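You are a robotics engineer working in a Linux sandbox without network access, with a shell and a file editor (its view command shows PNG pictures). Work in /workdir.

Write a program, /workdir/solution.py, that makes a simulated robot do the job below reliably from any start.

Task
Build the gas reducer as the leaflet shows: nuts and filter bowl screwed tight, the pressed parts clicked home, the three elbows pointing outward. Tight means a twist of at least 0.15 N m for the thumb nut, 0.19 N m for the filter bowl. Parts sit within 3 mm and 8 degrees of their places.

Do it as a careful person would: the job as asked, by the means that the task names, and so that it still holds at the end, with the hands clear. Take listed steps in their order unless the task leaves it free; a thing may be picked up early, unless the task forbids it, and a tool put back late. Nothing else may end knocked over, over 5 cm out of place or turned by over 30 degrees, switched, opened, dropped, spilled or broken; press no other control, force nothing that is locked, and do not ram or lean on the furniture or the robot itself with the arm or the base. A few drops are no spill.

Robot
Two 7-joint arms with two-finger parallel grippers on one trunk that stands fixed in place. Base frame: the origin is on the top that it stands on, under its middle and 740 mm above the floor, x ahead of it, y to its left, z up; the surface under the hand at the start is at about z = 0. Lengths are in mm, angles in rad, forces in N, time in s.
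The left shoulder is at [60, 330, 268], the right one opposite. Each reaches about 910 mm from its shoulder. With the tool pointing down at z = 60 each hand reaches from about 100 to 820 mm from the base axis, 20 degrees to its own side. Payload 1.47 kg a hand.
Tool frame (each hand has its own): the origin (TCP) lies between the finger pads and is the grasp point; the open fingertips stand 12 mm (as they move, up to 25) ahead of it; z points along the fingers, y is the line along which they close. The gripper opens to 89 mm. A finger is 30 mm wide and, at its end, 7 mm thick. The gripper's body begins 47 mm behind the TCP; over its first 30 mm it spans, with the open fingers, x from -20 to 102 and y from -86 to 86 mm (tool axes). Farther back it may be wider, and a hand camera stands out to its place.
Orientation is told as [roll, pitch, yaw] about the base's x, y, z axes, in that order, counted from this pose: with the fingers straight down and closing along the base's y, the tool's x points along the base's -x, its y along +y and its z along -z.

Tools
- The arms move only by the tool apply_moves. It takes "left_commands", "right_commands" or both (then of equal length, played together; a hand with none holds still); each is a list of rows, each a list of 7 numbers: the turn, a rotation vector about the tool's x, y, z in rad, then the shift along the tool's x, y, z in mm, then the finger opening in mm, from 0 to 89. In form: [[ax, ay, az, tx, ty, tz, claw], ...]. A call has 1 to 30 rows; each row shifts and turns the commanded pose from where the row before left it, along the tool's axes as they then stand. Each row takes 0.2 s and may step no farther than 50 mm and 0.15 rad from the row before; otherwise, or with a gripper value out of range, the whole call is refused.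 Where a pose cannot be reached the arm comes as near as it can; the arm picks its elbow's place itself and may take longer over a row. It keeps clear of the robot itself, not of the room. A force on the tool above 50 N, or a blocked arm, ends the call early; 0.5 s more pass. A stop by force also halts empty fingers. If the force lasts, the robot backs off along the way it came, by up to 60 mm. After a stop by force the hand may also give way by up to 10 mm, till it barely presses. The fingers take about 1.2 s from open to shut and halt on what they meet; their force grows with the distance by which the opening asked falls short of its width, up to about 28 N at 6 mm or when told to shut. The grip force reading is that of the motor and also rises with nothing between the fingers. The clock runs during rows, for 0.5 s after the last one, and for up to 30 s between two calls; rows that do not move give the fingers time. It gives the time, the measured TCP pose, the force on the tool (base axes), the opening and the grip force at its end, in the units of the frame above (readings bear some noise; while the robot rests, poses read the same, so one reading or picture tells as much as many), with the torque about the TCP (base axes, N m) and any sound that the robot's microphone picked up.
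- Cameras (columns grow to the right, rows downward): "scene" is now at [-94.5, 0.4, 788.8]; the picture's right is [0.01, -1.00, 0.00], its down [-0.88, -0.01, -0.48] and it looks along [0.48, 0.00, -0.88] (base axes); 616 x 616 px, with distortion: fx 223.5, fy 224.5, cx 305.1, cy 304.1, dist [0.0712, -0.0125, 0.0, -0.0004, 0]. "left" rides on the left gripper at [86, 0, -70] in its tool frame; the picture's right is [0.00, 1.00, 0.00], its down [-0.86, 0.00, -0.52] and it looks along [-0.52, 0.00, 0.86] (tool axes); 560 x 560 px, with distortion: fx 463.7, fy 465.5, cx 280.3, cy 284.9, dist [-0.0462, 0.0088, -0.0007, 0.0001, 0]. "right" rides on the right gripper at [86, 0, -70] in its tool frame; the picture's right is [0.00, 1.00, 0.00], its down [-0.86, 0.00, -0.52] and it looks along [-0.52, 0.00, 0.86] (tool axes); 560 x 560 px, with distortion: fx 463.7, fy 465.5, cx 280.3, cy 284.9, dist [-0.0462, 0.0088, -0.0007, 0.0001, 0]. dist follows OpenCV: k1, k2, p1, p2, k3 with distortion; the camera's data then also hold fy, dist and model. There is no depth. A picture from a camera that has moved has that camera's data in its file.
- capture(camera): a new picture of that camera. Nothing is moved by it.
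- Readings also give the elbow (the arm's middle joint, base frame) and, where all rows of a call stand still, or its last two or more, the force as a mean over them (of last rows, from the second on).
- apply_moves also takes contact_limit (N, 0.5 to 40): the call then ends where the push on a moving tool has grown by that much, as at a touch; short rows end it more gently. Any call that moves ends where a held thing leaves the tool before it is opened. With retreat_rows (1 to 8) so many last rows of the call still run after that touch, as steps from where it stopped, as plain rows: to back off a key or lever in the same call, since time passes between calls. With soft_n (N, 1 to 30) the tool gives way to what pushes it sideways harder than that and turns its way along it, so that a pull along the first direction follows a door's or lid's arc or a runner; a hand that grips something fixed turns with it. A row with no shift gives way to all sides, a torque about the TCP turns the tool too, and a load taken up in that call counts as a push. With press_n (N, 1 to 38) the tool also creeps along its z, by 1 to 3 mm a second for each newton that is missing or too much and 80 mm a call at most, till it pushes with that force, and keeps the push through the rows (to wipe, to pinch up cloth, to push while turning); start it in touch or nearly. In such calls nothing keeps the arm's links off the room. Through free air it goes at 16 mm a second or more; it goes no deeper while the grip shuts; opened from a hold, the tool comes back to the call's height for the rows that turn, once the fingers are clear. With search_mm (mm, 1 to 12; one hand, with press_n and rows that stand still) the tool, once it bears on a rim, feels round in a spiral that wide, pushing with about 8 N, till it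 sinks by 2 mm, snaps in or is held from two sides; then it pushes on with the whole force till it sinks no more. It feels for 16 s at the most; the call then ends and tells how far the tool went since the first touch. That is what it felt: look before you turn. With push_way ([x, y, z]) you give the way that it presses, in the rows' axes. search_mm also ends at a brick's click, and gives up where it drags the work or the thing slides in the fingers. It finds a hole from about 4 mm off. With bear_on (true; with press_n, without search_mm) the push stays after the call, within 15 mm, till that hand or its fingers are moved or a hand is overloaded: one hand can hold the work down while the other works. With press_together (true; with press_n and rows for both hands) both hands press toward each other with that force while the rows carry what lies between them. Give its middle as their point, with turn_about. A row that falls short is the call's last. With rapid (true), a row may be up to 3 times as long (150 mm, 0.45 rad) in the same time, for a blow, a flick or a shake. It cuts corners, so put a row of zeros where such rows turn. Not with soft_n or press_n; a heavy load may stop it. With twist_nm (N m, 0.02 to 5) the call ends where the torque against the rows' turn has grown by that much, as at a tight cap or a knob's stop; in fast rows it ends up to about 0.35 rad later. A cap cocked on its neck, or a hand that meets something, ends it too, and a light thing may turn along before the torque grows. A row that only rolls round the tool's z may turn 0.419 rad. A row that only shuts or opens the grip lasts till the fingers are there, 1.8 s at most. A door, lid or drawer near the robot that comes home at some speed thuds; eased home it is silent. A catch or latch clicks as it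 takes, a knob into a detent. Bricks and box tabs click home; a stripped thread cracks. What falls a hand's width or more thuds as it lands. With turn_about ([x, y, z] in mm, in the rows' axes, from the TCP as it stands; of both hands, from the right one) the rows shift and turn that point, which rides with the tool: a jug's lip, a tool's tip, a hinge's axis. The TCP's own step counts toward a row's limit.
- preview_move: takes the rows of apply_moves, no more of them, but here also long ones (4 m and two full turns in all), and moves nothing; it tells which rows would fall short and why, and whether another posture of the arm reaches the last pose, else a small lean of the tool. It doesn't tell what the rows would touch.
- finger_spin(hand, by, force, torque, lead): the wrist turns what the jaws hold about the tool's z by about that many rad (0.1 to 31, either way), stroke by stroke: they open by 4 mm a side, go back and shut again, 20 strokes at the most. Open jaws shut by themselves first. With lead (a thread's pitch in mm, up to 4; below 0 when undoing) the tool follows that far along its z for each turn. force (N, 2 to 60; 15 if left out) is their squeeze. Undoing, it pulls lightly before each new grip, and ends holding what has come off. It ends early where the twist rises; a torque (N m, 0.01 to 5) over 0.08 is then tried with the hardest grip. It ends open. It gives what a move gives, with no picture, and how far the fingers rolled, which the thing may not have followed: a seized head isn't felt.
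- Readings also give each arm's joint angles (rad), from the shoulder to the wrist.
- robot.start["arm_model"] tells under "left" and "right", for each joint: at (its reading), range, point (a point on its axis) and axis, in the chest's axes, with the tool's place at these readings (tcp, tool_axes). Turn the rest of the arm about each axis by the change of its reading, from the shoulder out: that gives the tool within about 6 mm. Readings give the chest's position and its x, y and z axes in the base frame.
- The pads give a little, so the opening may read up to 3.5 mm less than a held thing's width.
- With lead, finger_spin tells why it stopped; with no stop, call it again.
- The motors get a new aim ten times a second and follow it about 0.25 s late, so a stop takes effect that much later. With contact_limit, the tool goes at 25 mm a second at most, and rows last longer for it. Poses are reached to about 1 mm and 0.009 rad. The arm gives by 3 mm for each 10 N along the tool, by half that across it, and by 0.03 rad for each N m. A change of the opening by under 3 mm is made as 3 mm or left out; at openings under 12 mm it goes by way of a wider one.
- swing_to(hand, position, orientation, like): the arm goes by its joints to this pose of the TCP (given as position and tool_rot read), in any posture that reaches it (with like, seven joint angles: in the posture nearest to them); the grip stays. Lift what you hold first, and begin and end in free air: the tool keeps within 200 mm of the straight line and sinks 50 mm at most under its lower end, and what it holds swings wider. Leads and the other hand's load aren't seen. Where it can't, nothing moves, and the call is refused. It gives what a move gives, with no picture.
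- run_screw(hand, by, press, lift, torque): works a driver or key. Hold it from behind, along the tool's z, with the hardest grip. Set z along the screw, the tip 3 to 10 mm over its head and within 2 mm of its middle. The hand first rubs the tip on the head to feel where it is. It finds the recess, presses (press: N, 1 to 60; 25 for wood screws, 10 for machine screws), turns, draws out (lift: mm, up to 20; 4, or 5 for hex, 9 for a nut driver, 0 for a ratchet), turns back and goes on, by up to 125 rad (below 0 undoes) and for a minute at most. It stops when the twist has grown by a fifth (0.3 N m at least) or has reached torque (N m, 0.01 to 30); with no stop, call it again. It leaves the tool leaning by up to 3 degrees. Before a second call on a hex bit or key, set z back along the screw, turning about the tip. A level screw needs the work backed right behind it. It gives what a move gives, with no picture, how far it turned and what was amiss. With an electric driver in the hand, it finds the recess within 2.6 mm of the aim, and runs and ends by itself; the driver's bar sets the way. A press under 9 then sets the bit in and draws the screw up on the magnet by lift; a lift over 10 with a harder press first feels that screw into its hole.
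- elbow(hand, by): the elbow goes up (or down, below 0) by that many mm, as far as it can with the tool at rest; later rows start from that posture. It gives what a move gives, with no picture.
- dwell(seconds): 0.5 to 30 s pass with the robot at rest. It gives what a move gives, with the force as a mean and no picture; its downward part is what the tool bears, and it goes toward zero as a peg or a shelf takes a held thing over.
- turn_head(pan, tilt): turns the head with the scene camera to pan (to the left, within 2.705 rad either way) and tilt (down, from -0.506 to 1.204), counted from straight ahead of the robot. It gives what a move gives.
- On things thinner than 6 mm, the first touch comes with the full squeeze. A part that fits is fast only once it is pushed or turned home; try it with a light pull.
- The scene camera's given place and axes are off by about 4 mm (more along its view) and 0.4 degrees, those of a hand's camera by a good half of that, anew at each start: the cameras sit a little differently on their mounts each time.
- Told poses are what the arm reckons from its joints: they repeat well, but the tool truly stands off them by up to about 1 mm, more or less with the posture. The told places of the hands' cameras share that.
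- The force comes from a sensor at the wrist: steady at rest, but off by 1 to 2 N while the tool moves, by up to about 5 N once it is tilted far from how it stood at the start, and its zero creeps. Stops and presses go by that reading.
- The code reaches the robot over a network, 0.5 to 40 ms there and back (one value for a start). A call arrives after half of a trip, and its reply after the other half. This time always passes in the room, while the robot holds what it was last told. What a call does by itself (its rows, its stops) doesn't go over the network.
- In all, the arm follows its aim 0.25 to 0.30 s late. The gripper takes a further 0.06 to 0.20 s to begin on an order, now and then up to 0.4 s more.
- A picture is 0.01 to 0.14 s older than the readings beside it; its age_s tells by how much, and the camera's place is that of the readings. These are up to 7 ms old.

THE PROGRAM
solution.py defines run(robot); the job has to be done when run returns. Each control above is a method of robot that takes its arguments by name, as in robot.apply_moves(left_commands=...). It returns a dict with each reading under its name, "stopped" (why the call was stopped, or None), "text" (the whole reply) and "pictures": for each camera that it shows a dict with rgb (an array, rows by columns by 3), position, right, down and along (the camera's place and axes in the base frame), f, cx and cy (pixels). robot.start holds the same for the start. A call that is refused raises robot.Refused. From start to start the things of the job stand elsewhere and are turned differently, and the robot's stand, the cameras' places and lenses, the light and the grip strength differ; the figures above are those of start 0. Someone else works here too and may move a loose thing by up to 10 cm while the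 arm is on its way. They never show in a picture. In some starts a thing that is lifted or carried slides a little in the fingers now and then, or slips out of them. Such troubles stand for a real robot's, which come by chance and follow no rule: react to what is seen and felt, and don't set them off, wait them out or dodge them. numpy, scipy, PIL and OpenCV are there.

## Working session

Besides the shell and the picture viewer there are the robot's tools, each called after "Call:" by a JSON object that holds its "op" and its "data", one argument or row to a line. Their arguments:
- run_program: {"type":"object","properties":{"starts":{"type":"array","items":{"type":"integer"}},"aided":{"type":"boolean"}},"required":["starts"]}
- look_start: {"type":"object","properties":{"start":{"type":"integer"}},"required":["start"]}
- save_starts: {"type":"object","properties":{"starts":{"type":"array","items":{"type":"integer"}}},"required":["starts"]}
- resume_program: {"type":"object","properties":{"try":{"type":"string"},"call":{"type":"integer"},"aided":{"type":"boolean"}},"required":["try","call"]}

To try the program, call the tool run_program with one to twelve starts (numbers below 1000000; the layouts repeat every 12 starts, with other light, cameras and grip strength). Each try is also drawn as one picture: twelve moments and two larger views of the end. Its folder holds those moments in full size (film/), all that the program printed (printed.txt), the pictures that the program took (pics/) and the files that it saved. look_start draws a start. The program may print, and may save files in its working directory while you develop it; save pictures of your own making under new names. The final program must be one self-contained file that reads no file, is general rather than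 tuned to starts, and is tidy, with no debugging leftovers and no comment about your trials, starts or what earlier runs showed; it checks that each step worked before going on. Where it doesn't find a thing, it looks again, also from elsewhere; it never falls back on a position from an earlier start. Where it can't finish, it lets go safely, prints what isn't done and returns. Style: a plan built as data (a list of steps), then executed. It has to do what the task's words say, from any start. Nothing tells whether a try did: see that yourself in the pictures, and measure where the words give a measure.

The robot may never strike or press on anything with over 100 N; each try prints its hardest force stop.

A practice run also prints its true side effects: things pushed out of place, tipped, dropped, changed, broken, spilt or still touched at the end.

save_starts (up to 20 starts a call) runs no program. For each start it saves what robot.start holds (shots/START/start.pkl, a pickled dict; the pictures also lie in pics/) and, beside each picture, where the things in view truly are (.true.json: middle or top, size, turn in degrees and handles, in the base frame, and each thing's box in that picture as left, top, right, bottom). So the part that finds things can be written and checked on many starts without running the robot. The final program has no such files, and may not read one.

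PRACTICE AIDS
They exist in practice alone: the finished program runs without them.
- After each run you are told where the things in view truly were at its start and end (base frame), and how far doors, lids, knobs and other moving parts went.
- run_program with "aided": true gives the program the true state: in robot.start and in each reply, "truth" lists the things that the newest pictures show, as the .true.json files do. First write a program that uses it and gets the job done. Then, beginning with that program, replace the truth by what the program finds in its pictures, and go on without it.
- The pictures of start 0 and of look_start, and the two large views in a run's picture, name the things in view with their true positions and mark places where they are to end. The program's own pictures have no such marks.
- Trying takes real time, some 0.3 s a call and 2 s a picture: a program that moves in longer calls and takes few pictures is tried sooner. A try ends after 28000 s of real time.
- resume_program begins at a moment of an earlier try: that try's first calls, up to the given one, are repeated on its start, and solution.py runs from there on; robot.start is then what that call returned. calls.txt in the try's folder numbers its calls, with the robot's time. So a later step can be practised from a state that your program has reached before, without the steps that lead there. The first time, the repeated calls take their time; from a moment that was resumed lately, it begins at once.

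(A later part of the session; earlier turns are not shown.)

```bash
cd /workdir; cat dev/src/45_plan.py dev/src/50_bench.py
```

```text
# ---------------------------------------------------------------- the plan

@dataclass(eq=False)
class Step:
    """A part, its place on the body and what is done to it once it is set in. Heights are those of its underside."""
    kind: Kind
    place: tuple
    mouth: float  # where it first meets its guide on the way down
    seat: float  # where it is home
    proud: float = 0.0  # how far above its seat it stands when it is only set in
    snug: bool = False  # whether it has to be pushed even so far
    then: tuple = ()
    yaw: float = 0.0
    pitch: float = 0.0
    torque: float = 0.0

    def at(self, height, yaw=0.0):
        return flat_pose(*self.place, height, self.yaw + yaw)

    def admits(self, pose):
        """Whether a part in this pose is set in as it should be."""
        off = pose.p - self.at(self.seat).p
        return norm(off[:2]) < 2.5 and -3 < off[2] < self.proud + 2.8 + 2 * self.snug and pose.axis[2] > np.cos(0.12)


ATTEMPTS = 5  # at each step
TORQUE_MARGIN = 1.5
UPRIGHT_ONLY = (PIN, COVER, NUT, CAP)  # set in with the fingers straight down
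IN_PORT = dict(mouth=PORT_TOP, seat=PORT_TOP - 9, proud=1.5)

PLAN = [
    Step(BUNG, INLET_PORT, **IN_PORT, snug=True, then=("press",)),
    Step(SENSOR, SENSOR_PORT, **IN_PORT, then=("press",)),
    Step(PIN, VALVE_SEAT, mouth=35.7, seat=30.1),
    Step(LEVER, FORKS, mouth=52.2, seat=45.4, yaw=np.pi / 2),
    Step(DIAPHRAGM, (0, 0), mouth=RIM_TOP, seat=53.75),
    Step(SPRING, (0, 0), mouth=75.75, seat=57.75),
    Step(SPRING_SEAT, (0, 0), mouth=87.45, seat=82.45),
    Step(COVER, (0, 0), mouth=72.0, seat=59.2),
    *(Step(NUT, stud, mouth=72.0, seat=65.5, proud=5.8, then=("screw",), pitch=1.0, torque=0.15) for stud in STUDS),
    Step(CAP, (0, 0), mouth=112.2, seat=103.7, proud=1.7, then=("press",)),
    Step(ELEMENT, FILTER_POST, mouth=75.5, seat=37.8),
    Step(MAGNET, FILTER_POST, mouth=75.5, seat=63.8),
    Step(BOWL, FILTER_POST, mouth=37.8, seat=32.0, proud=3.7, then=("screw",), pitch=1.5, torque=0.19),
    Step(GAS_ELBOW, GAS_PORT, **IN_PORT, then=("point", "press"), yaw=np.pi),
    *(Step(WATER_ELBOW, port, **IN_PORT, then=("point", "press"), yaw=-np.pi / 2) for port in WATER_PORTS),
]


# ---------------------------------------------------------------- looking round

class Bench:
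    """Both arms, and what their cameras have found on the table."""

    def __init__(self, robot):
        self.robot = robot
        self.arms = [Arm(robot, side) for side in ("left", "right")]
        self.busy = list(self.arms)
        self.trunk = [(HEAD_POLE, Pose())] + [(ARM_FOOT, Pose(arm.chain.foot)) for arm in self.arms]
        self.outline = None
        self.fixtures = {}
        self.loose = []
        self.built = {}  # step: the pose of its part on the body

    @property
    def body(self):
        return self.fixtures[BODY]

    def assembly(self, without=None):
        return [(step.kind.shape, self.body @ pose) for step, pose in self.built.items() if step is not without]

    def things(self, without=None):
        return [*self.trunk, *self.fixtures.items(), *self.assembly(without),
                *(part.thing for part in self.loose if part is not without)]

    def withdraw(self, arm):
        """Lifts the hand, and what it holds, till there is room round it."""
        outline, things = arm.outline(), self.things()
        for rise in range(0, 121, 10):
            balls = placed(outline, arm.aim.raised(rise))
            if lowest(balls) > TRAVEL_HEIGHT - 3 and clearance(balls, things) > 8:
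                break
        if rise:
            arm.rise(rise, rest=2)

    def park(self, arm):
        self.withdraw(arm)
        for radius, bearing, height in ((430, 0.75, 330), (380, 0.6, 300), (480, 1.0, 280)):
            path = arm.route(arm.chain.from_polar((radius, bearing * arm.sign, height, 0, 0, np.pi)), self.things())
            if path:
                arm.travel(path, rest=0)
                if abs(arm.q[2]) > 0.8:
                    arm.tidy_elbow()
                self.busy = [other for other in self.busy if other is not arm]
                return
            outward = unit((arm.aim.p - arm.chain.foot) * (1, 1, 0))
            arm.line(arm.aim.raised(60).shifted(outward * np.clip(450 - arm.chain.polar(arm.aim)[0], -40, 40)),
                     contact_limit=8)
            if arm.pose.p[2] > 200:
                arm.tidy_elbow()
        raise Trouble(f"the {arm.side} arm finds no way to its side")

    def use(self, arm):
        for other in self.busy:
            if other is not arm:
                self.park(other)
        self.busy = [arm]

    def go(self, arm, goal, then=()):
        self.use(arm)
        path = arm.route(goal, self.things(), then, tries=2)
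        if path:
            arm.travel(path)
        return bool(path)

    def effort(self, arm, pose):
        """A rough price for bringing this arm to the pose."""
        radius = norm((pose((0, 0, -190)) - arm.chain.foot)[:2])
        roll = arm.chain.polar(pose)[5] - np.pi
        return (max(0, 290 - radius, radius - 540) / 100) ** 2 + (roll / 2.4) ** 4 + sum(arm.chain.crowding([pose])) / 15

    def watch(self, point, distance, tilts=(0.0, 0.3, -0.3), along=None, arms=None, without=None):
        """A picture of the point from the handiest viewpoint, if possible looking along the given heading."""
        things = self.things(without)
        options = []
        for arm, yaw, (rank, tilt) in itertools.product(arms or self.arms, yaws(16), enumerate(tilts)):
            goal = viewpoint(point, distance, yaw, tilt)
            price = self.effort(arm, goal) + rank + (arm not in self.busy) * 0.8 + abs(wrap(yaw - arm.pose.yaw)) / 6
            if along:
                price += 3 * min(abs(wrap(yaw - wanted)) for wanted in along)
            options.append((price, arm, goal))
        for _, arm, goal in sorted(options, key=first):
            balls = placed(hand_balls(89), goal)
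            if lowest(balls) < TRAVEL_HEIGHT or clearance(balls, things) < 12 or not arm.chain.reaches(goal, things):
                continue
            if any(shape.hides(pose.inv(goal(LENS_PLACE)), pose.inv([point]))[0] for shape, pose in things):
                continue
            arm.claw = 89.0
            if self.go(arm, goal):
                return arm.look()
        return None

    def links(self, view):
        return [link for arm in self.arms for link in arm.links(with_hand=arm.mount is not view.mount)]

    def find_fixtures(self):
        """Finds the table, the body, the leaflet and the parts plate with the head's camera."""
        for arm in self.busy:
            self.park(arm)
        for pan in (None, 0.0, 0.5, -0.5):
            if pan is not None:
                self.robot.turn_head(pan=pan, tilt=1.0)
            view = View(self.robot.capture(camera="scene")["pictures"]["scene"], Mount())
            self.outline, self.fixtures = table_outline(view), {}
            for shape, rows in ((BODY, (220, 420)), (LEAFLET, (480, 660)), (BLOCK, (220, 420))):
                if self.outline is not None:
                    scan = Scan(view, self.outline, self.things() + self.links(view))
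                    found = scan.locate(shape, [vec(x, y, shape.half[2]) for x in rows for y in range(-500, 501, 200)])
                    dbg('fixture', found.pose.p, round(found.pose.yaw, 2), round(found.score, 2))
                    if found.score > 0.45:
                        self.fixtures[shape] = found.pose
            if len(self.fixtures) == 3:
                return
        if BODY not in self.fixtures or LEAFLET not in self.fixtures:
            raise Trouble("the reducer's body and its leaflet are not both in sight")

    def calibrate(self, arm):
        """Learns how the hand's camera sits, and where the body is, from pictures of it; returns these."""
        ahead = heading(self.body.p - arm.chain.foot) + np.pi
        views = [self.watch(self.body((0, 0, RIM_TOP)), distance, tilts, [ahead + roll], [arm])
                 for distance, roll, tilts in ((200, 1.6, (0, 0.2)), (300, 0, (LENS_TILT, 0.3, 0)),
                                               (200, -1.6, (-0.2, 0, 0.2)))]
        views = sorted(filter(None, views), key=lambda view: view.pose.p[2])
        if len(views) < 2:
            raise Trouble(f"the {arm.side} camera cannot be brought over the body")
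        turns = [turn(EZ * yaw) @ self.body.R for yaw in np.linspace(-0.1, 0.1, 9)]
        scan = Scan(views[-1], self.outline, self.trunk)
        pose = max(scan.placings(BODY, turns, self.body(BODY.middle), 40), key=first)[1]
        pose = fit(BODY, pose, views[-1:], (10, 10, 0, 0, 0, 0.05), (10, 6, 3)).pose
        for reaches in ((12, 8, 5, 3, 2, 2), (24, 18, 12, 8, 5, 3, 2, 2)):
            arm.mount.error = Pose()
            found = fit(BODY, pose, views, (5, 5, 0.4, 0, 0, 0.03), reaches, mount=arm.mount)
            dbg('calibrate', arm.side, found.pose.p, round(found.score, 2), arm.mount.error.p)
            if found.score > 0.55:
                shift = (found.pose.p - self.body.p) * (1, 1, 0)
                self.fixtures = {shape: pose.shifted(shift) for shape, pose in self.fixtures.items()}
                self.fixtures[BODY] = found.pose
                return views
        raise Trouble(f"the body does not show clearly to the {arm.side} camera")

    def scan(self, view):
        if BLOCK in self.fixtures and view.sees(self.fixtures[BLOCK](BLOCK.corners)).mean() > 0.6:
            found = fit(BLOCK, self.fixtures[BLOCK], [view], (5, 5, 0, 0, 0, 0.03), (12, 6, 3))
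            if found.score > 0.5:
                self.fixtures[BLOCK] = found.pose
        screens = [*self.trunk, *self.links(view), (LEAFLET, self.fixtures[LEAFLET])]
        stands = [(shape, pose) for shape, pose in self.fixtures.items() if shape is not LEAFLET]
        return Scan(view, self.outline, screens, stands + self.assembly())

    def take_in(self, view):
        """Brings the list of loose parts up to date with a picture, and returns the parts wholly shown in it."""
        scan = self.scan(view)
        fresh = [part for part in scan.parts(KINDS) if not self.behind_leaflet(part.middle[None])[0]]
        whole = [part for part in fresh if part.whole]
        self.loose = whole + [part for part in self.loose if not any(map(part.overlaps, whole))
                              and not scan.shows(part.pose(part.kind.shape.balls[:, :3])).all()]
        self.loose += [part for part in fresh if not any(map(part.overlaps, self.loose))]
        dbg('seen', *(f'{p.kind.name}{p.middle[:2].round()}{p.pose.axis[2]:.0f}{"" if p.whole else "?"}' for p in fresh))
        return [part for part in fresh if part in self.loose]

    def behind_leaflet(self, points):
        x, y, _ = self.fixtures[LEAFLET].inv(points).T
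        return (x > 0) & (np.abs(y) < 225)

    def survey(self, near, reach, enough):
        """Looks the table over from above, from near a point outward, until enough() or all of it is seen."""
        corner, a, _, b = self.outline
        u, v = (np.linspace(0.03, 0.97, int(norm(side - corner) / 20)) for side in (a, b))
        cells = (corner + u[:, None, None] * (a - corner) + v[:, None] * (b - corner)).reshape(-1, 2)
        cells = np.c_[cells, np.full(len(cells), 15.0)]
        ranges = np.array([np.linalg.norm(cells - pose.p, axis=1) for _, pose in self.trunk])
        cells = cells[(ranges.min(0) > 95) & (ranges[1:].min(0) < 760) & (cells[:, 0] > 0) & ~self.behind_leaflet(cells)
                      & (np.linalg.norm(cells - self.body.p, axis=1) > 90)]
        nearness, unseen = 1 / (1 + (np.linalg.norm(cells - near, axis=1) / reach) ** 4), np.ones(len(cells))
        close = np.linalg.norm(cells[::3, None, :2] - cells[:, :2], axis=2) < 190
        for _ in range(18):
            if enough() or (close @ unseen).max() < 8:
                return
            weights = nearness * unseen ** 2
            handy = 1 + 2.0 * (cells[::3, 1] * self.busy[0].sign > -60 if self.busy else 0)
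            around = close[np.argmax(close @ weights * handy)]
            target = cells[np.linalg.norm(cells - np.average(cells[around], 0, weights[around]), axis=1).argmin()]
            view = self.watch(target, 400, (LENS_TILT, 0.3, 0.0))
            unseen[around] *= 0.4
            if view:
                self.take_in(view)
                unseen[self.scan(view).shows(cells, margin=22)] = 0

    def inspect(self, part):
        """Looks at a part closely; returns the picture and what shows in it."""
        lengthwise = [heading(part.pose.axis), heading(-part.pose.axis)] if abs(part.pose.axis[2]) < 0.5 else None
        for distance in (205, 270):
            view = self.watch(part.middle, distance, along=None if part.kind.folds else lengthwise, without=part)
            if view:
                self.loose = [other for other in self.loose if other is not part]
                return view, self.take_in(view)
        return None, []

    def find(self, kind, near):
        """A loose part of this kind, freshly seen from close by."""
        tried = []

        def suspects():
            parts = [part for part in self.loose if part.odds.get(kind, 0) > 0.6
                     and sum(norm(part.middle - spot) < 15 for spot in tried) < 1 + (part.kind is kind)]
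            return sorted(parts, key=lambda part: (-part.odds[kind], not part.whole, norm(part.middle - near)))

        for _ in range(8):
            self.survey(near, 130, suspects)
            if not suspects():
                break
            suspect = suspects()[0]
            near = suspect.middle
            tried.append(near)
            view, parts = self.inspect(suspect)
            for part in parts:
                if part.kind is kind and norm(part.middle - near) < 25:
                    part.view = view
                    return part
        raise Trouble(f"no {kind.name} is to be seen")
```

```bash
cd /workdir; cat dev/src/60_job.py
```

```text
# ---------------------------------------------------------------- handling parts

TILTS = (0.0, 0.3, -0.3, 0.45, -0.45, 0.6, -0.6, 0.8, 0.95, 1.08)
SLACKS = (9.0, 5.5, 3.2)  # by how much the fingers open to let go, as the room allows


@dataclass
class Grasp:
    tool: Pose
    pinch: Pinch
    tilt: float
    aside: float
    opening: float = 0.0

    @property
    def hover(self):
        tips = lowest(placed(hand_balls(round(self.opening)), self.tool))
        return self.tool.raised(max(45.0, TRAVEL_HEIGHT + 3 - tips))

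    @property
    def lifted(self):
        return self.tool.raised(TRAVEL_HEIGHT + 3)


def grasp_at(pose, pinch, yaw, tilt, aside):
    """The grasp whose pads reach down past the pinch's middle with their end or, if tilted, with a corner."""
    middle = pose(pinch.middle)
    depth = min(pinch.depth * (1 if abs(pose.axis[2]) > 0.9 else 1.2), middle[2] - 1.6)
    from_side = min(15.0, depth / 2 / max(abs(np.sin(tilt)), 1e-6))
    from_end = (depth - from_side * abs(np.sin(tilt))) / np.cos(tilt)
    R = attitude(yaw, tilt)
    on_pad = vec((from_side - 15) * np.sign(tilt) + aside, 0, tip_reach(pinch.width) - from_end)
    return Grasp(Pose(middle - R @ on_pad, R), pinch, tilt, aside)


def grasps(pinches, pose, tilts):
    for pinch in pinches:
        if pinch.way is None and abs(pose.axis[2]) > 0.95:
            ways = yaws(24)
        else:
            way = unit(pose.R @ pinch.way if pinch.way else np.cross(pose.axis, EZ))
            ways = yaws(2) + heading(way) - np.pi / 2 if abs(way[2]) < 0.45 else ()
        for yaw, tilt, aside in itertools.product(ways, tilts, {pinch.aside, -pinch.aside}):
            if not (tilt and aside):
                yield grasp_at(pose, pinch, yaw, tilt, aside)


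def squared(held, pinch):
    """The part's pose in the hand once the pads have closed on it."""
    way = held.R @ pinch.way if pinch.way else EY - held.axis * held.axis[1]
    middle = held(pinch.middle)
    return held.turned(rotvec(swing(way, EY * np.sign(way[1]))), middle).shifted(-EY * middle[1])


def room_to_open(tool, width, slack, things):
    """The gap round a hand that lets go here; the palm is to keep farther off than the fingers."""
    balls = placed(np.r_[hand_balls(round(width)), hand_balls(round(width + slack))], tool)
    fingers, palm = balls[balls[:, 3] < 8], balls[balls[:, 3] > 8]
    return min(clearance(fingers, things, 5), lowest(fingers) + 1, clearance(palm, things, 10) - 5, lowest(palm) - 5)


@dataclass
class Move:
    arm: Arm
    grasp: Grasp
    goal: Pose  # of the part
    rise: float  # from how far above the goal it comes straight down
    price: float
    effort: float
    path: list = None


class Hands(Bench):
    """Picking parts up, carrying them and putting them down."""

    def options(self, part, goals, rise, tilts, things):
        """Moves of the part to one of the (price, pose) goals with room and reach at both ends, the handiest first."""
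        kind, ends, options = part.kind, {}, []
        for grasp in grasps(kind.pinches, part.pose, tilts):
            width = grasp.pinch.width
            for grasp.opening in (width + 14, width + 8):
                balls = placed(hand_balls(round(grasp.opening)), *(grasp.tool.raised(up) for up in (0, 12, 30, 60)))
                room = clearance(balls, things, 7)
                if room > 4:
                    break
            if room < 1.5 or lowest(balls[balls[:, 3] > 8]) < 6 or clearance(balls, [part.thing], 1) < 0.5:
                continue
            in_part = squared(grasp.tool.inv @ part.pose, grasp.pinch).inv
            first_price = 4 / room + (grasp.opening < width + 10) * 0.5 + kind.pinches.index(grasp.pinch)
            first_efforts = [self.effort(arm, grasp.tool) for arm in self.arms]
            for price, goal in goals:
                tool = goal @ in_part
                lean = angle_between(tool.axis, -EZ)
                if lean > 1.0:
                    continue
                key = (*tool.p.round(), *tool.R[:, 1:].ravel().round(2), width)
                if key not in ends:
                    ends[key] = room_to_open(tool, width, SLACKS[-1], things), [self.effort(a, tool) for a in self.arms]
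                room, efforts = ends[key]
                if room > 0.3:
                    price += 8 / (room + 0.5) + 4 * (grasp.tilt ** 2 + 1.5 * lean ** 2) + 1.5 * (lean > 0.1)
                    price += first_price + norm(rotvec(tool.R @ grasp.tool.R.T)) / 5
                    options += [(Move(arm, grasp, goal, rise, price + a + b + 0.6 * (arm not in self.busy), a + b), tool, key)
                                for arm, a, b in zip(self.arms, first_efforts, efforts)]
        known = {}
        for move, tool, key in sorted(options, key=lambda option: option[0].price):
            grasp, chain = move.grasp, move.arm.chain
            for name, poses in ((id(grasp), (grasp.tool, grasp.lifted)), (key, (tool, tool.raised(rise)))):
                if (chain, name) not in known:
                    known[chain, name] = all(chain.reaches(pose, things) for pose in poses)
                if not known[chain, name]:
                    break
            else:
                yield move, tool

    def choose(self, part, goals, rise, tilts=TILTS, easy=False):
        """The handiest move whose whole path is open; with easy, only one that strains no arm."""
        things, failed = self.things(without=part), []
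        for move, tool in self.options(part, goals, rise, tilts, things):
            arm, grasp = move.arm, move.grasp
            if len(failed) > 30:
                break
            alike = sum(other is arm and norm(rotvec(R.T @ grasp.tool.R)) < 0.28 for other, R in failed)
            if alike >= 3 or easy and move.effort > 5:
                continue
            failed.append((arm, grasp.tool.R))
            loaded = np.r_[hand_balls(round(grasp.pinch.width)), placed(part.kind.shape.balls, tool.inv @ move.goal)]
            there = next(arm.routes(grasp.hover, self.things(), (grasp.tool, grasp.lifted)), None)
            back = there and next(arm.routes(tool.raised(rise), things, [tool], (grasp.lifted, there[2]), loaded), None)
            if back and not (easy and max(Chain.sprawl(there[2]), Chain.sprawl(back[2])) > 0.8):
                self.use(arm)
                if arm.permits(there[0], [grasp.tool]) and arm.permits(there[0], [grasp.lifted], *back[:2]):
                    move.path = there[0]
                    dbg('move', arm.side, 'yaw', round(grasp.tool.yaw, 2), 'tilt', grasp.tilt, 'open', grasp.opening, 'to', move.goal.p.round(), 'yaw', round(tool.yaw, 2), 'tries', len(failed), 'price', round(move.price, 1), 'effort', round(move.effort, 1), 'sprawl', round(Chain.sprawl(there[2]), 2), round(Chain.sprawl(back[2]), 2))
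                    return move
        dbg('no move', len(failed))
        return None

    def still_there(self, part, pose, view, reaches):
        """The part's pose as this picture has it, provided that nobody has moved it."""
        seen = refit(part.kind, pose, [view], reaches, self.things(without=part))
        worth, shown = self.scan(view).worth(part.kind.shape, seen.pose)
        dbg('there', seen.pose.p - pose.p, round(seen.score, 2), round(worth / max(shown, 1), 2))
        if seen.score < (0.3 if worth > 0.25 * shown else 0.55) or norm(seen.pose.p - pose.p) > 5:
            raise Trouble(f"the {part.kind.name} is no longer where it was")
        return seen.pose

    def pick(self, part, move):
        arm, grasp, kind, others = move.arm, move.grasp, part.kind, self.things(without=part)
        arm.claw = grasp.opening
        arm.travel(move.path, rest=3)
        above = arm.look()
        rocking = 0.003 if abs(part.pose.axis[2]) > 0.999 else 0.08
        pose = self.still_there(part, part.pose, above, (12, 8, 5, 3, 2))
        pose = refit(kind, pose, [above, part.view], (5, 3, 2), others, rocking).pose
        pose = refit(kind, pose, [above], (3, 2), others).pose
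        tool = min((other.tool for other in grasps([grasp.pinch], pose, [grasp.tilt]) if other.aside == grasp.aside),
                   key=lambda tool: norm(tool.R - grasp.tool.R), default=grasp.tool)
        arm.line(Pose((*tool.p[:2], arm.aim.p[2] - 10), tool.R))
        if arm.line(tool, rest=3, contact_limit=6)["stopped"] and arm.pose.p[2] > tool.p[2] + 1.5:
            raise Trouble(f"the fingers met something over the {kind.name}")
        between = arm.look()
        self.still_there(part, pose, between, (8, 5, 3, 2))
        freedom = (3, 3, 0.5 + 10 * rocking, rocking, rocking, 0.05 if kind.folds or rocking > 0.01 else 0)
        pose = fit(kind.shape, pose, [above, between], freedom, (5, 3, 2, 2), others).pose
        dbg('between', pose(kind.shape.middle), 'up', pose.R[2], 'off', arm.pose.p - tool.p)
        held = squared(arm.pose.inv @ pose, grasp.pinch)
        arm.grip(grasp.pinch.width - grasp.pinch.squeeze)
        dbg('width', round(arm.width - grasp.pinch.width, 1))
        if not -3.2 < arm.width - grasp.pinch.width < 4.8:
            arm.grip(grasp.opening)
            raise Trouble(f"the fingers did not close on the {kind.name} as they should")
        self.loose.remove(part)
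        arm.load = Part(kind, held)
        self.carry(arm, straight(arm.aim, arm.aim.raised(TRAVEL_HEIGHT + 3), step=20), rest=0)

    def carry(self, arm, path, rest=3):
        name, width = arm.load.kind.name, arm.width
        try:
            arm.travel(path, rest)
        except Trouble:
            if arm.load:
                raise
        if not arm.load or arm.width < width - 4:
            arm.load = None
            raise Trouble(f"the {name} slipped out of the fingers")

    def bring(self, arm, goal, rise):
        """Carries the held part to rise above the goal and sees how it sits in the fingers there."""
        tool = goal @ arm.load.pose.inv
        path = arm.route(tool.raised(rise), self.things(), [tool])
        if not path and arm.way_back(self.things()):
            self.carry(arm, arm.way_back(self.things()))
            path = arm.route(tool.raised(rise), self.things(), [tool])
        if not path:
            raise Trouble(f"there is no way for the {arm.load.kind.name} to its place")
        self.carry(arm, path)
        return self.check_hold(arm)

    def check_hold(self, arm):
        """Corrects the held part's pose a little, or a lot where the picture shows that it has slid."""
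        view, load = arm.look(), arm.load
        shape, pose = load.kind.shape, arm.pose @ load.pose
        middle, pivot = pose(shape.middle), arm.pose.R[:, 1]
        sight = unit(middle - view.pose.p)
        across = unit(np.cross(pivot, sight))
        axes = np.c_[across, np.cross(sight, across), sight]
        firm = fit(shape, pose, [view], (0.6, 1, 0.05, 0.004, 0.015, 0.004), (5, 3, 2), axes=axes)
        guesses = itertools.product((0, 4, 8), (0, -0.2, 0.2)) if firm.score < 0.6 else [(0, 0)]
        slid = max((fit(shape, pose.turned(pivot * angle, middle).raised(-drop), [view], (3, 1, 3, 0.02, 0.1, 0.02),
                        (10, 6, 4, 3, 2), axes=axes) for drop, angle in guesses), key=lambda found: found.score)
        for f in firm, slid: dbg('hold', (f.pose(shape.middle) - pose(shape.middle)) @ axes, rotvec(f.pose.R @ pose.R.T) @ axes * 57.3, round(f.score, 2))
        moved = norm((slid.pose(shape.middle) - middle) @ axes[:, :2]) > 1.5 or angle_between(slid.pose.axis, pose.axis) > 0.08
        load.pose = arm.pose.inv @ (slid if moved and slid.score > firm.score else firm).pose
        return view

    def let_go(self, arm):
        """Opens the fingers and lifts them off; returns where the part was left."""
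        part, things = Part(arm.load.kind, arm.pose @ arm.load.pose), self.things()
        slack = next((s for s in SLACKS if room_to_open(arm.pose, arm.width, s, things) > 2), SLACKS[-1])
        arm.grip(arm.width + slack)
        arm.load = None
        rows = arm.rows([arm.aim.raised(up) for up in (5, 12, 24, 38, 52)]) + arm.still(1)
        arm.claw = min(89.0, arm.claw + 20)
        arm.send(rows + arm.still(3))
        return part

    def free_spots(self, part):
        """Places on the table with room round them, the roomiest in both arms' reach first."""
        things, spots = self.things(without=part), []
        for x, y in itertools.product(range(165, 481, 35), range(-450, 451, 35)):
            spot = vec(x, y + self.body.p[1], 0)
            room = clearance(np.array([(*spot[:2], 8, 0)]), things, 130)
            reach = [norm(spot - arm.chain.foot) for arm in self.arms]
            if room > part.kind.shape.radius + 22 and cv2.pointPolygonTest(self.outline, tuple(spot[:2]), True) > 90:
                spots.append((min(abs(r - 450) for r in reach) / 3 + max(0, max(reach) - 680) / 3 - room, spot))
        chosen = []
        for _, spot in sorted(spots, key=first):
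            if all(norm(spot - other) > 90 for other in chosen):
                chosen.append(spot)
        return chosen[:6]

    def set_down(self, arm, goal):
        self.bring(arm, goal, TRAVEL_HEIGHT + 3)
        tool = goal @ arm.load.pose.inv
        arm.line(Pose((*tool.p[:2], arm.aim.p[2]), tool.R))
        if arm.line(tool.raised(4), contact_limit=5)["stopped"]:
            raise Trouble("something is in the way on the table")
        arm.feel(tool.raised(-5))
        if arm.load:
            part = self.let_go(arm)
            self.loose.append(Part(part.kind, part.pose, {part.kind: 1.0}))

    def put_aside(self, arm):
        """Lays what the hand holds on the table, the way up that comes easiest."""
        load, things, options = arm.load, self.things(), []
        for rank, spot in enumerate(self.free_spots(load)):
            for rest, spin, yaw in itertools.product(load.kind.rests, yaws(load.kind.folds or 24), yaws(8)):
                goal = load.kind.shape.resting(turn(EZ * yaw) @ rest @ turn(EZ * spin), spot)
                tool = goal @ load.pose.inv
                lean = angle_between(tool.axis, -EZ)
                if lean < 1.2 and abs(tool.R[2, 1]) < 0.14 and (not spin or abs(rest[2, 2]) < 0.99):
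                    options.append((self.effort(arm, tool) + lean + rank / 2 + 2 * (not load.kind.usual(rest)), goal, tool))
        for _, goal, tool in sorted(options, key=first)[:60]:
            if (room_to_open(tool, arm.width, SLACKS[-1], things) > 0 and arm.chain.reaches(tool, things)
                    and arm.route(tool.raised(TRAVEL_HEIGHT + 3), things, [tool], tries=2)):
                return self.set_down(arm, goal)
        raise Trouble(f"there is no place to put the {load.kind.name} down")

    def detour(self, part, aims):
        """A move to where, and as, the part can be taken to its aims(pose); failing that, one that raises it."""
        kind, things, spots = part.kind, self.things(without=part), self.free_spots(part)
        now = min(kind.rests, key=lambda rest: norm(rest[2] - part.pose.R[2]) if kind.folds == 1
                  else abs(rest[2, 2] - part.pose.axis[2]))
        if kind.folds != 1 and abs(now[2, 2]) < 0.99:
            now = now @ turn(EZ * (heading(now[2]) - heading(part.pose.R[2])))
        better = [rest for rest in kind.rests
                  if rest[2, 2] > now[2, 2] + 0.2 and (kind.usual(rest) or abs(rest[2, 2]) < 0.1)][:3]
        for final, rests in ((True, [now] + better), (False, better)):
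            goals = []
            for (rank, spot), rest in itertools.product(enumerate(spots), rests):
                plain = abs(rest[2, 2]) > 0.95 and not kind.folds
                for yaw in yaws(1 if plain else 8):
                    goal = kind.shape.resting(turn(EZ * yaw) @ rest, spot)
                    onward = next(self.options(Part(kind, goal), *aims(goal), things), None) if final else None
                    if (onward or not final) and norm(spot - part.middle) + 60 * norm(goal.axis - part.pose.axis) > 50:
                        price = rank / 3 + (onward[0].price + onward[0].effort if onward else 0)
                        goals.append([(price, goal.turned(EZ * spin, spot)) for spin in yaws(12 if plain else 1)])
            goals.sort(key=lambda alike: alike[0][0])
            move = goals and self.choose(part, sum(goals[:16 if final else 48], []), TRAVEL_HEIGHT + 3)
            if move:
                return move
        return None

    def stand_over(self, sweeps, opening, without, prices=None):
        """Brings a hand over the start of the handiest of the sweeps (lists of tool poses); tells which and which."""
        things, options = self.things(without), []
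        for index, tools in enumerate(sweeps):
            room = clearance(placed(hand_balls(round(opening)), *tools, tools[0].raised(20)), things, 6)
            for arm in self.arms if room > 0.8 else ():
                price = self.effort(arm, tools[0]) + self.effort(arm, tools[-1]) + (prices[index] if prices else 0)
                price += 4 / room + (arm not in self.busy) + abs(wrap(tools[0].yaw - arm.pose.yaw)) / 3
                options.append((price, arm, index))
        for _, arm, index in sorted(options, key=first)[:24]:
            tools = sweeps[index]
            hover = tools[0].raised(max(45.0, TRAVEL_HEIGHT + tip_reach(opening) + 3 - tools[0].p[2]))
            if arm.chain.reaches(tools[0], things) and self.go(arm, hover, tools):
                return arm, index
        raise Trouble(f"the {without.kind.name} cannot be reached from above")

    def drag_clear(self, part):
        """Draws a part away from what it lies against, with the shut fingertips on its top."""
        shape, things = part.thing[0], self.things(without=part)
        top = vec(*part.pose(shape.weight_centre)[:2], part.pose(shape.corners)[:, 2].max() + tip_reach(0))
        sweeps, prices = [], []
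        for way in yaws(16):
            gaps = [clearance(placed(shape.balls, part.pose.shifted(toward(way) * by).raised(4)), things, 40)
                    for by in (0, 6, 15, 28)]
            for roll in yaws(4) if min(gaps[1:]) > gaps[0] - 0.5 else ():
                sweeps.append([Pose(top + toward(way) * by, attitude(way + roll)) for by in (0, 14, 28)])
                prices.append(3 * abs(np.sin(roll)) - sum(gaps) / 5)
        arm, index = self.stand_over(sweeps, 0, part, prices)
        self.still_there(part, part.pose, arm.look(), (12, 8, 5, 3, 2))
        start, _, end = sweeps[index]
        arm.grip(0)
        arm.line(start.raised(5), rest=2, contact_limit=5)
        if arm.feel(start.raised(-4)):
            arm.send(arm.rows(straight(arm.aim, arm.aim.shifted(end.p - start.p), 2)) + arm.still(4), press_n=4)
            arm.relax()
        arm.rise(TRAVEL_HEIGHT, rest=2)
        part.pose = part.pose.shifted((end.p - start.p) * 0.75)
```

```bash
cd /workdir; cat dev/src/70_build.py
```

```text
# ---------------------------------------------------------------- building

class Job(Hands):
    """The actions that the plan is made of."""

    def __init__(self, robot):
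        super().__init__(robot)
        self.last_seen = None  # where to begin looking for the part in work
        self.astray = None  # that part, where it was left askew on the body

    def prepare(self):
        def all_found():
            kinds = [part.kind for part in self.loose if part.whole]
            return all(kinds.count(kind) >= sum(step.kind is kind for step in PLAN) for kind in KINDS)

        self.find_fixtures()
        views = [view for arm in self.arms for view in self.calibrate(arm)]
        found = fit(LEAFLET, self.fixtures[LEAFLET], views, (10, 10, 0, 0, 0, 0.03), (25, 15, 8, 4, 2))
        dbg('leaflet', found.pose.p, found.pose.p - self.fixtures[LEAFLET].p, round(found.score, 2), round(found.shown))
        if found.score > 0.55 and found.shown > 400:
            self.fixtures[LEAFLET] = found.pose
        self.survey(self.body((-60, 0, 0)), 380, all_found)

    def sight_body(self, arm, view):
        """Corrects the body's place as this camera sees it from here."""
        others = self.assembly() + ([(arm.load.kind.shape, arm.pose @ arm.load.pose)] if arm.load else [])
        found = fit(BODY, self.body, [view], (2, 2, 0.7, 0, 0, 0.01), (8, 5, 3, 2), others)
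        dbg('body', found.pose.p, round(found.pose.yaw, 4), round(found.score, 2), round(found.shown))
        if found.score > 0.35 and found.shown > 400:
            self.fixtures[BODY] = found.pose

    def top_near(self, step):
        """The height of the tallest thing over which the step's part comes down."""
        tops = [step.mouth]
        for shape, pose in [(BODY, Pose())] + [(done.kind.shape, pose) for done, pose in self.built.items()]:
            points = pose(shape.balls[:, :3])
            tops += list(points[np.linalg.norm(points[:, :2] - step.place, axis=1) < step.kind.shape.radius + 8, 2])
        return max(tops)

    def aims(self, step, pose):
        """The priced poses in which a part that now lies like this may be let go, the rise over them and the tilts."""
        kind = step.kind
        if "point" in step.then:
            turns = [(abs(yaw) + bool(yaw), yaw) for yaw in np.arange(-4, 5) * 0.35]
        else:
            turns = [(0, yaw + (0 if kind.folds else pose.yaw)) for yaw in yaws(kind.folds or 24)]
        height = step.seat + step.proud
        if pose.axis[2] < 0.9:
            height = max(height, step.mouth - 5)
        goals = [(price, self.body @ step.at(height, yaw)) for price, yaw in turns]
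        return goals, max(self.top_near(step) + 16, TRAVEL_HEIGHT) - height, (0.0,) if kind in UPRIGHT_ONLY else TILTS

    def held_height(self, arm):
        if not arm.load:
            raise Trouble("the part left the fingers on its way in")
        return (self.body.inv @ arm.pose @ arm.load.pose).p[2]

    def insert(self, step, move):
        """Brings the held part over its place and feels it in."""
        arm, wanted, rest = move.arm, self.body.inv @ move.goal, step.seat + step.proud
        for _ in range(3):
            self.sight_body(arm, self.bring(arm, self.body @ wanted, move.rise))
            tool = self.body @ wanted @ arm.load.pose.inv
            if room_to_open(tool, arm.width, 0, self.things()) < -0.5:
                raise Trouble(f"the {step.kind.name} sits askew in the fingers")
            arm.line(tool.raised(move.rise - 2))
            arm.line(tool.raised(self.top_near(step) + 3 - wanted.p[2]), step=10, rest=2)
            stopped = arm.feel(tool.raised(rest - 3.5 - wanted.p[2]))
            dbg('touch', stopped, (self.body.inv @ arm.pose @ arm.load.pose).p - step.at(rest).p if arm.load else None)
            for searched in range(3):
                before = self.held_height(arm)
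                if not stopped or before < rest + 1.3 and (searched or step.mouth > rest + 2) or step.snug:
                    break
                reply = arm.send(arm.still(4), press_n=6, search_mm=4, push_way=(-arm.pose.R[2]).tolist())
                dbg('search', (self.body.inv @ arm.pose @ arm.load.pose).p - step.at(rest).p if arm.load else None, str(reply['stopped'])[28:90])
                if self.held_height(arm) > before - 2:
                    break
            for force in (5, 10, 15, 20, 25, 30, 35) if step.snug else ():
                if step.seat < self.held_height(arm) < step.mouth + 1 - force / 8 and not arm.clicks:
                    arm.push(force)
                    dbg('pushed', force, (self.body.inv @ arm.pose @ arm.load.pose).p - step.at(rest).p if arm.load else None, arm.force, arm.clicks)
            entered = self.held_height(arm) < max(rest + 1.5, step.mouth - 3)
            arm.relax()
            dbg('relaxed', (self.body.inv @ arm.pose @ arm.load.pose).p - step.at(rest).p if arm.load else None, arm.force - arm.unloaded)
            self.held_height(arm)
            if entered:
                return
            self.carry(arm, straight(arm.aim, Pose((*arm.aim.p[:2], tool.p[2] + move.rise), arm.aim.R), step=10))
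        raise Trouble(f"the {step.kind.name} does not go in")

    def measure(self, step, views, yaw):
        """The fit, in the body's frame, of the part that should stand at its place with about this yaw."""
        shape, spin = step.kind.shape, 0.1 * bool(step.kind.folds)
        others = [(BODY, Pose())] + [(done.kind.shape, pose) for done, pose in self.built.items() if done is not step]

        def best(guesses, shift, tilt):
            return max((fit(shape, guess, views, (shift, shift, 1.5, tilt, tilt, spin), (7, 5, 3, 2), others)
                        for guess in guesses), key=lambda found: found.score)

        upright = [flat_pose(*step.place, height, yaw) for height in np.arange(step.seat, step.seat + step.proud + 6, 2.5)]
        found = best(upright, 0.3, 0.015)
        if found.score < 0.6:
            leaning = [pose.turned(toward(way) * 0.18, pose.p) for pose in upright[::2] for way in yaws(6)]
            askew = best(upright + leaning * (len(views) > 1), 1.5, 0.08)
            found = askew if askew.score > found.score + 0.06 else found
        dbg('measure', len(views), found.pose.p - step.at(step.seat).p, found.pose.axis[:2] * 57.3, 'yaw', round(wrap(found.pose.yaw - step.yaw) * 57.3, 1), round(found.score, 2), round(found.shown))
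        return found

    def examine(self, arm, step):
        """Makes sure that the step's part stands in its place, looking from other sides where in doubt."""
        pose, view, views = self.built[step], arm.look(), []
        for turned in (None, 1.6, -3.2):
            if turned:
                top = self.body(pose((0, 0, 2 * step.kind.shape.half[2] + 2)))
                view = self.watch(top, 200, along=[arm.pose.yaw + turned], arms=[arm]) or view
            self.sight_body(arm, view)
            views.append(view.within(self.body))
            found = self.measure(step, views, pose.yaw)
            if found.score > 0.45 and step.admits(found.pose):
                self.built[step] = found.pose
                return
        del self.built[step]
        if found.score > 0.45:
            self.astray = Part(step.kind, self.body @ found.pose, {step.kind: 1.0}, view=view)
            self.loose.append(self.astray)
            raise Trouble(f"the {step.kind.name} stands askew")
        raise Trouble(f"the {step.kind.name} does not show in its place")

    def fetch(self, step):
        """Finds the step's part and takes it in a grip that suits its place, laying it differently first if need be."""
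        aims = partial(self.aims, step)
        for laid in range(5):
            part, self.astray = self.astray or self.find(step.kind, self.last_seen), None
            self.last_seen = part.middle
            move = self.choose(part, *aims(part.pose), easy=laid < 2)
            detour = None if move else self.detour(part, aims)
            move = move or detour or self.choose(part, *aims(part.pose))
            if not move:
                self.drag_clear(part)
                continue
            self.pick(part, move)
            if not detour:
                return move
            self.last_seen = move.goal.p
            self.set_down(move.arm, move.goal)
        raise Trouble(f"no grip was found for the {step.kind.name}")

    def set_in(self, step):
        move = self.fetch(step)
        for arm in self.arms:
            arm.clicks = 0
        self.insert(step, move)
        self.built[step] = self.body.inv @ self.let_go(move.arm).pose
        self.examine(move.arm, step)

    def attend(self, step, sweeps, opening):
        """Stands over the handiest of the sweeps, given in the body's frame, and looks at the body from there."""
        arm, index = self.stand_over([[self.body @ tool for tool in sweep] for sweep in sweeps], opening, step)
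        self.sight_body(arm, arm.look())
        return arm, index

    def straddle(self, arm, step, tool, opening):
        """Lowers the open fingers round the step's part."""
        arm.grip(opening)
        arm.line((self.body @ tool).raised(30))
        if arm.line(self.body @ tool, rest=2, contact_limit=5)["stopped"]:
            raise Trouble(f"the fingers met something beside the {step.kind.name}")

    def point(self, step):
        """Turns an elbow in its port till it points outward."""
        pinch = step.kind.pinches[0]
        holds = [grasp_at(Pose(), pinch, yaw, 0.0, aside).tool for yaw in yaws(2) for aside in (0, 7, -7)]
        for _ in range(4):
            height, error = self.built[step].p[2], wrap(self.built[step].yaw - step.yaw)
            if abs(error) < 0.05:
                return
            sweeps = [[step.at(height, yaw) @ hold for yaw in np.linspace(error, 0, 8)] for hold in holds]
            arm, index = self.attend(step, sweeps, pinch.width + 7)
            self.straddle(arm, step, sweeps[index][0], pinch.width + 7)
            arm.grip(pinch.width - 4)
            arm.send(arm.rows(through([arm.aim] + [self.body @ tool for tool in sweeps[index][1:]])) + arm.still(2))
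            arm.load = Part(step.kind, holds[index].inv)
            del self.built[step]
            self.built[step] = self.body.inv @ self.let_go(arm).pose
            self.examine(arm, step)
        raise Trouble(f"the {step.kind.name} does not turn to point outward")

    def press(self, step):
        """Presses on the part's top with the shut fingers, harder and harder, till it clicks."""
        if any(arm.clicks for arm in self.arms):
            return
        top = self.built[step]((0, 0, 2 * step.kind.shape.half[2])) + EZ * tip_reach(0)
        sweeps = [[Pose(top + EZ * down, attitude(yaw)) for down in (0, -4)] for yaw in yaws(16)]
        arm, index = self.attend(step, sweeps, 0)
        tool = self.body @ sweeps[index][0]
        arm.grip(0)
        arm.line(tool.raised(6), step=15, rest=2)
        arm.feel(tool.raised(-5))
        dbg('top', round(self.body.inv(arm.pose.p)[2] - tip_reach(0) - 2 * step.kind.shape.half[2] - step.seat, 2))
        for force in (12, 18, 24, 29, 34, 38, 38):
            if not arm.clicks:
                arm.push(force)
                dbg('pressed', force, round(self.body.inv(arm.pose.p)[2] - tip_reach(0) - 2 * step.kind.shape.half[2] - step.seat, 2), arm.force, arm.clicks)
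        if arm.clicks:
            arm.push(15)
        arm.relax()
        arm.line(tool.raised(25), step=10, rest=2)
        arm.grip(50)
        self.examine(arm, step)
        if not arm.clicks:
            raise Trouble(f"the {step.kind.name} did not click")

    def screw(self, step):
        """Runs a nut or the bowl down its thread and tightens it."""
        pinch, height = step.kind.pinches[0], self.built[step].p[2]
        sweeps = [[grasp.tool, grasp.tool.raised(step.seat - height)] for grasp in grasps([pinch], step.at(height), [0.0])]
        arm, index = self.attend(step, sweeps, pinch.width + 9)
        tool, seated = sweeps[index]
        self.straddle(arm, step, tool, pinch.width + 9)
        to_go, tight = height - step.seat, 0
        for _ in range(6):
            reply = arm.note(self.robot.finger_spin(hand=arm.side, by=25, force=20, lead=step.pitch,
                                                    torque=step.torque * TORQUE_MARGIN))
            dbg('spun', self.body.inv(arm.pose.p) - seated.p, reply.get('fingers rolled'), reply['stopped'])
            to_go = max(0.0, to_go - step.pitch * reply["fingers rolled"] / (2 * np.pi))
            tight = tight + 1 if "torque" in (reply["stopped"] or "") else 0
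            if tight == 2:
                break
            arm.line(self.body @ seated.raised(to_go), rest=2)
        arm.rise(50, rest=3)
        self.examine(arm, step)
        if tight < 2 or self.built[step].p[2] > step.seat + 2.2:
            raise Trouble(f"the {step.kind.name} did not come tight on its seat")

    def recover(self):
        """Frees the hands after something has gone wrong."""
        for arm in self.busy:
            self.last_seen = arm.pose.p * (1, 1, 0)
            self.withdraw(arm)
            if arm.load:
                self.put_aside(arm)

    def carry_out(self, step):
        """Does one step of the plan, trying again where it can; tells whether it is done."""
        self.last_seen = self.body(step.at(0).p)
        for attempt in range(ATTEMPTS):
            try:
                dbg('=====', step.kind.name)
                if attempt:
                    self.recover()
                for arm in self.busy:
                    if abs(arm.q[2]) > 1.3 or attempt > 2:
                        self.park(arm)
                if step not in self.built:
                    self.set_in(step)
                for action in step.then:
                    getattr(self, action)(step)
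                return True
            except (Trouble, self.robot.Refused) as trouble:
                print(f"{step.kind.name}: {trouble}")
        return False

    def stand_back(self):
        for action in (self.recover, *(lambda arm=arm: self.park(arm) for arm in self.busy)):
            try:
                action()
            except (Trouble, self.robot.Refused) as trouble:
                print(trouble)


def run(robot):
    job, to_do = Job(robot), list(PLAN)
    try:
        job.prepare()
        while to_do and job.carry_out(to_do[0]):
            to_do.pop(0)
    except (Trouble, robot.Refused) as trouble:
        print(trouble)
    job.stand_back()
    print("Not done: " + ", ".join(step.kind.name for step in to_do) if to_do else "The gas reducer is built.")
```

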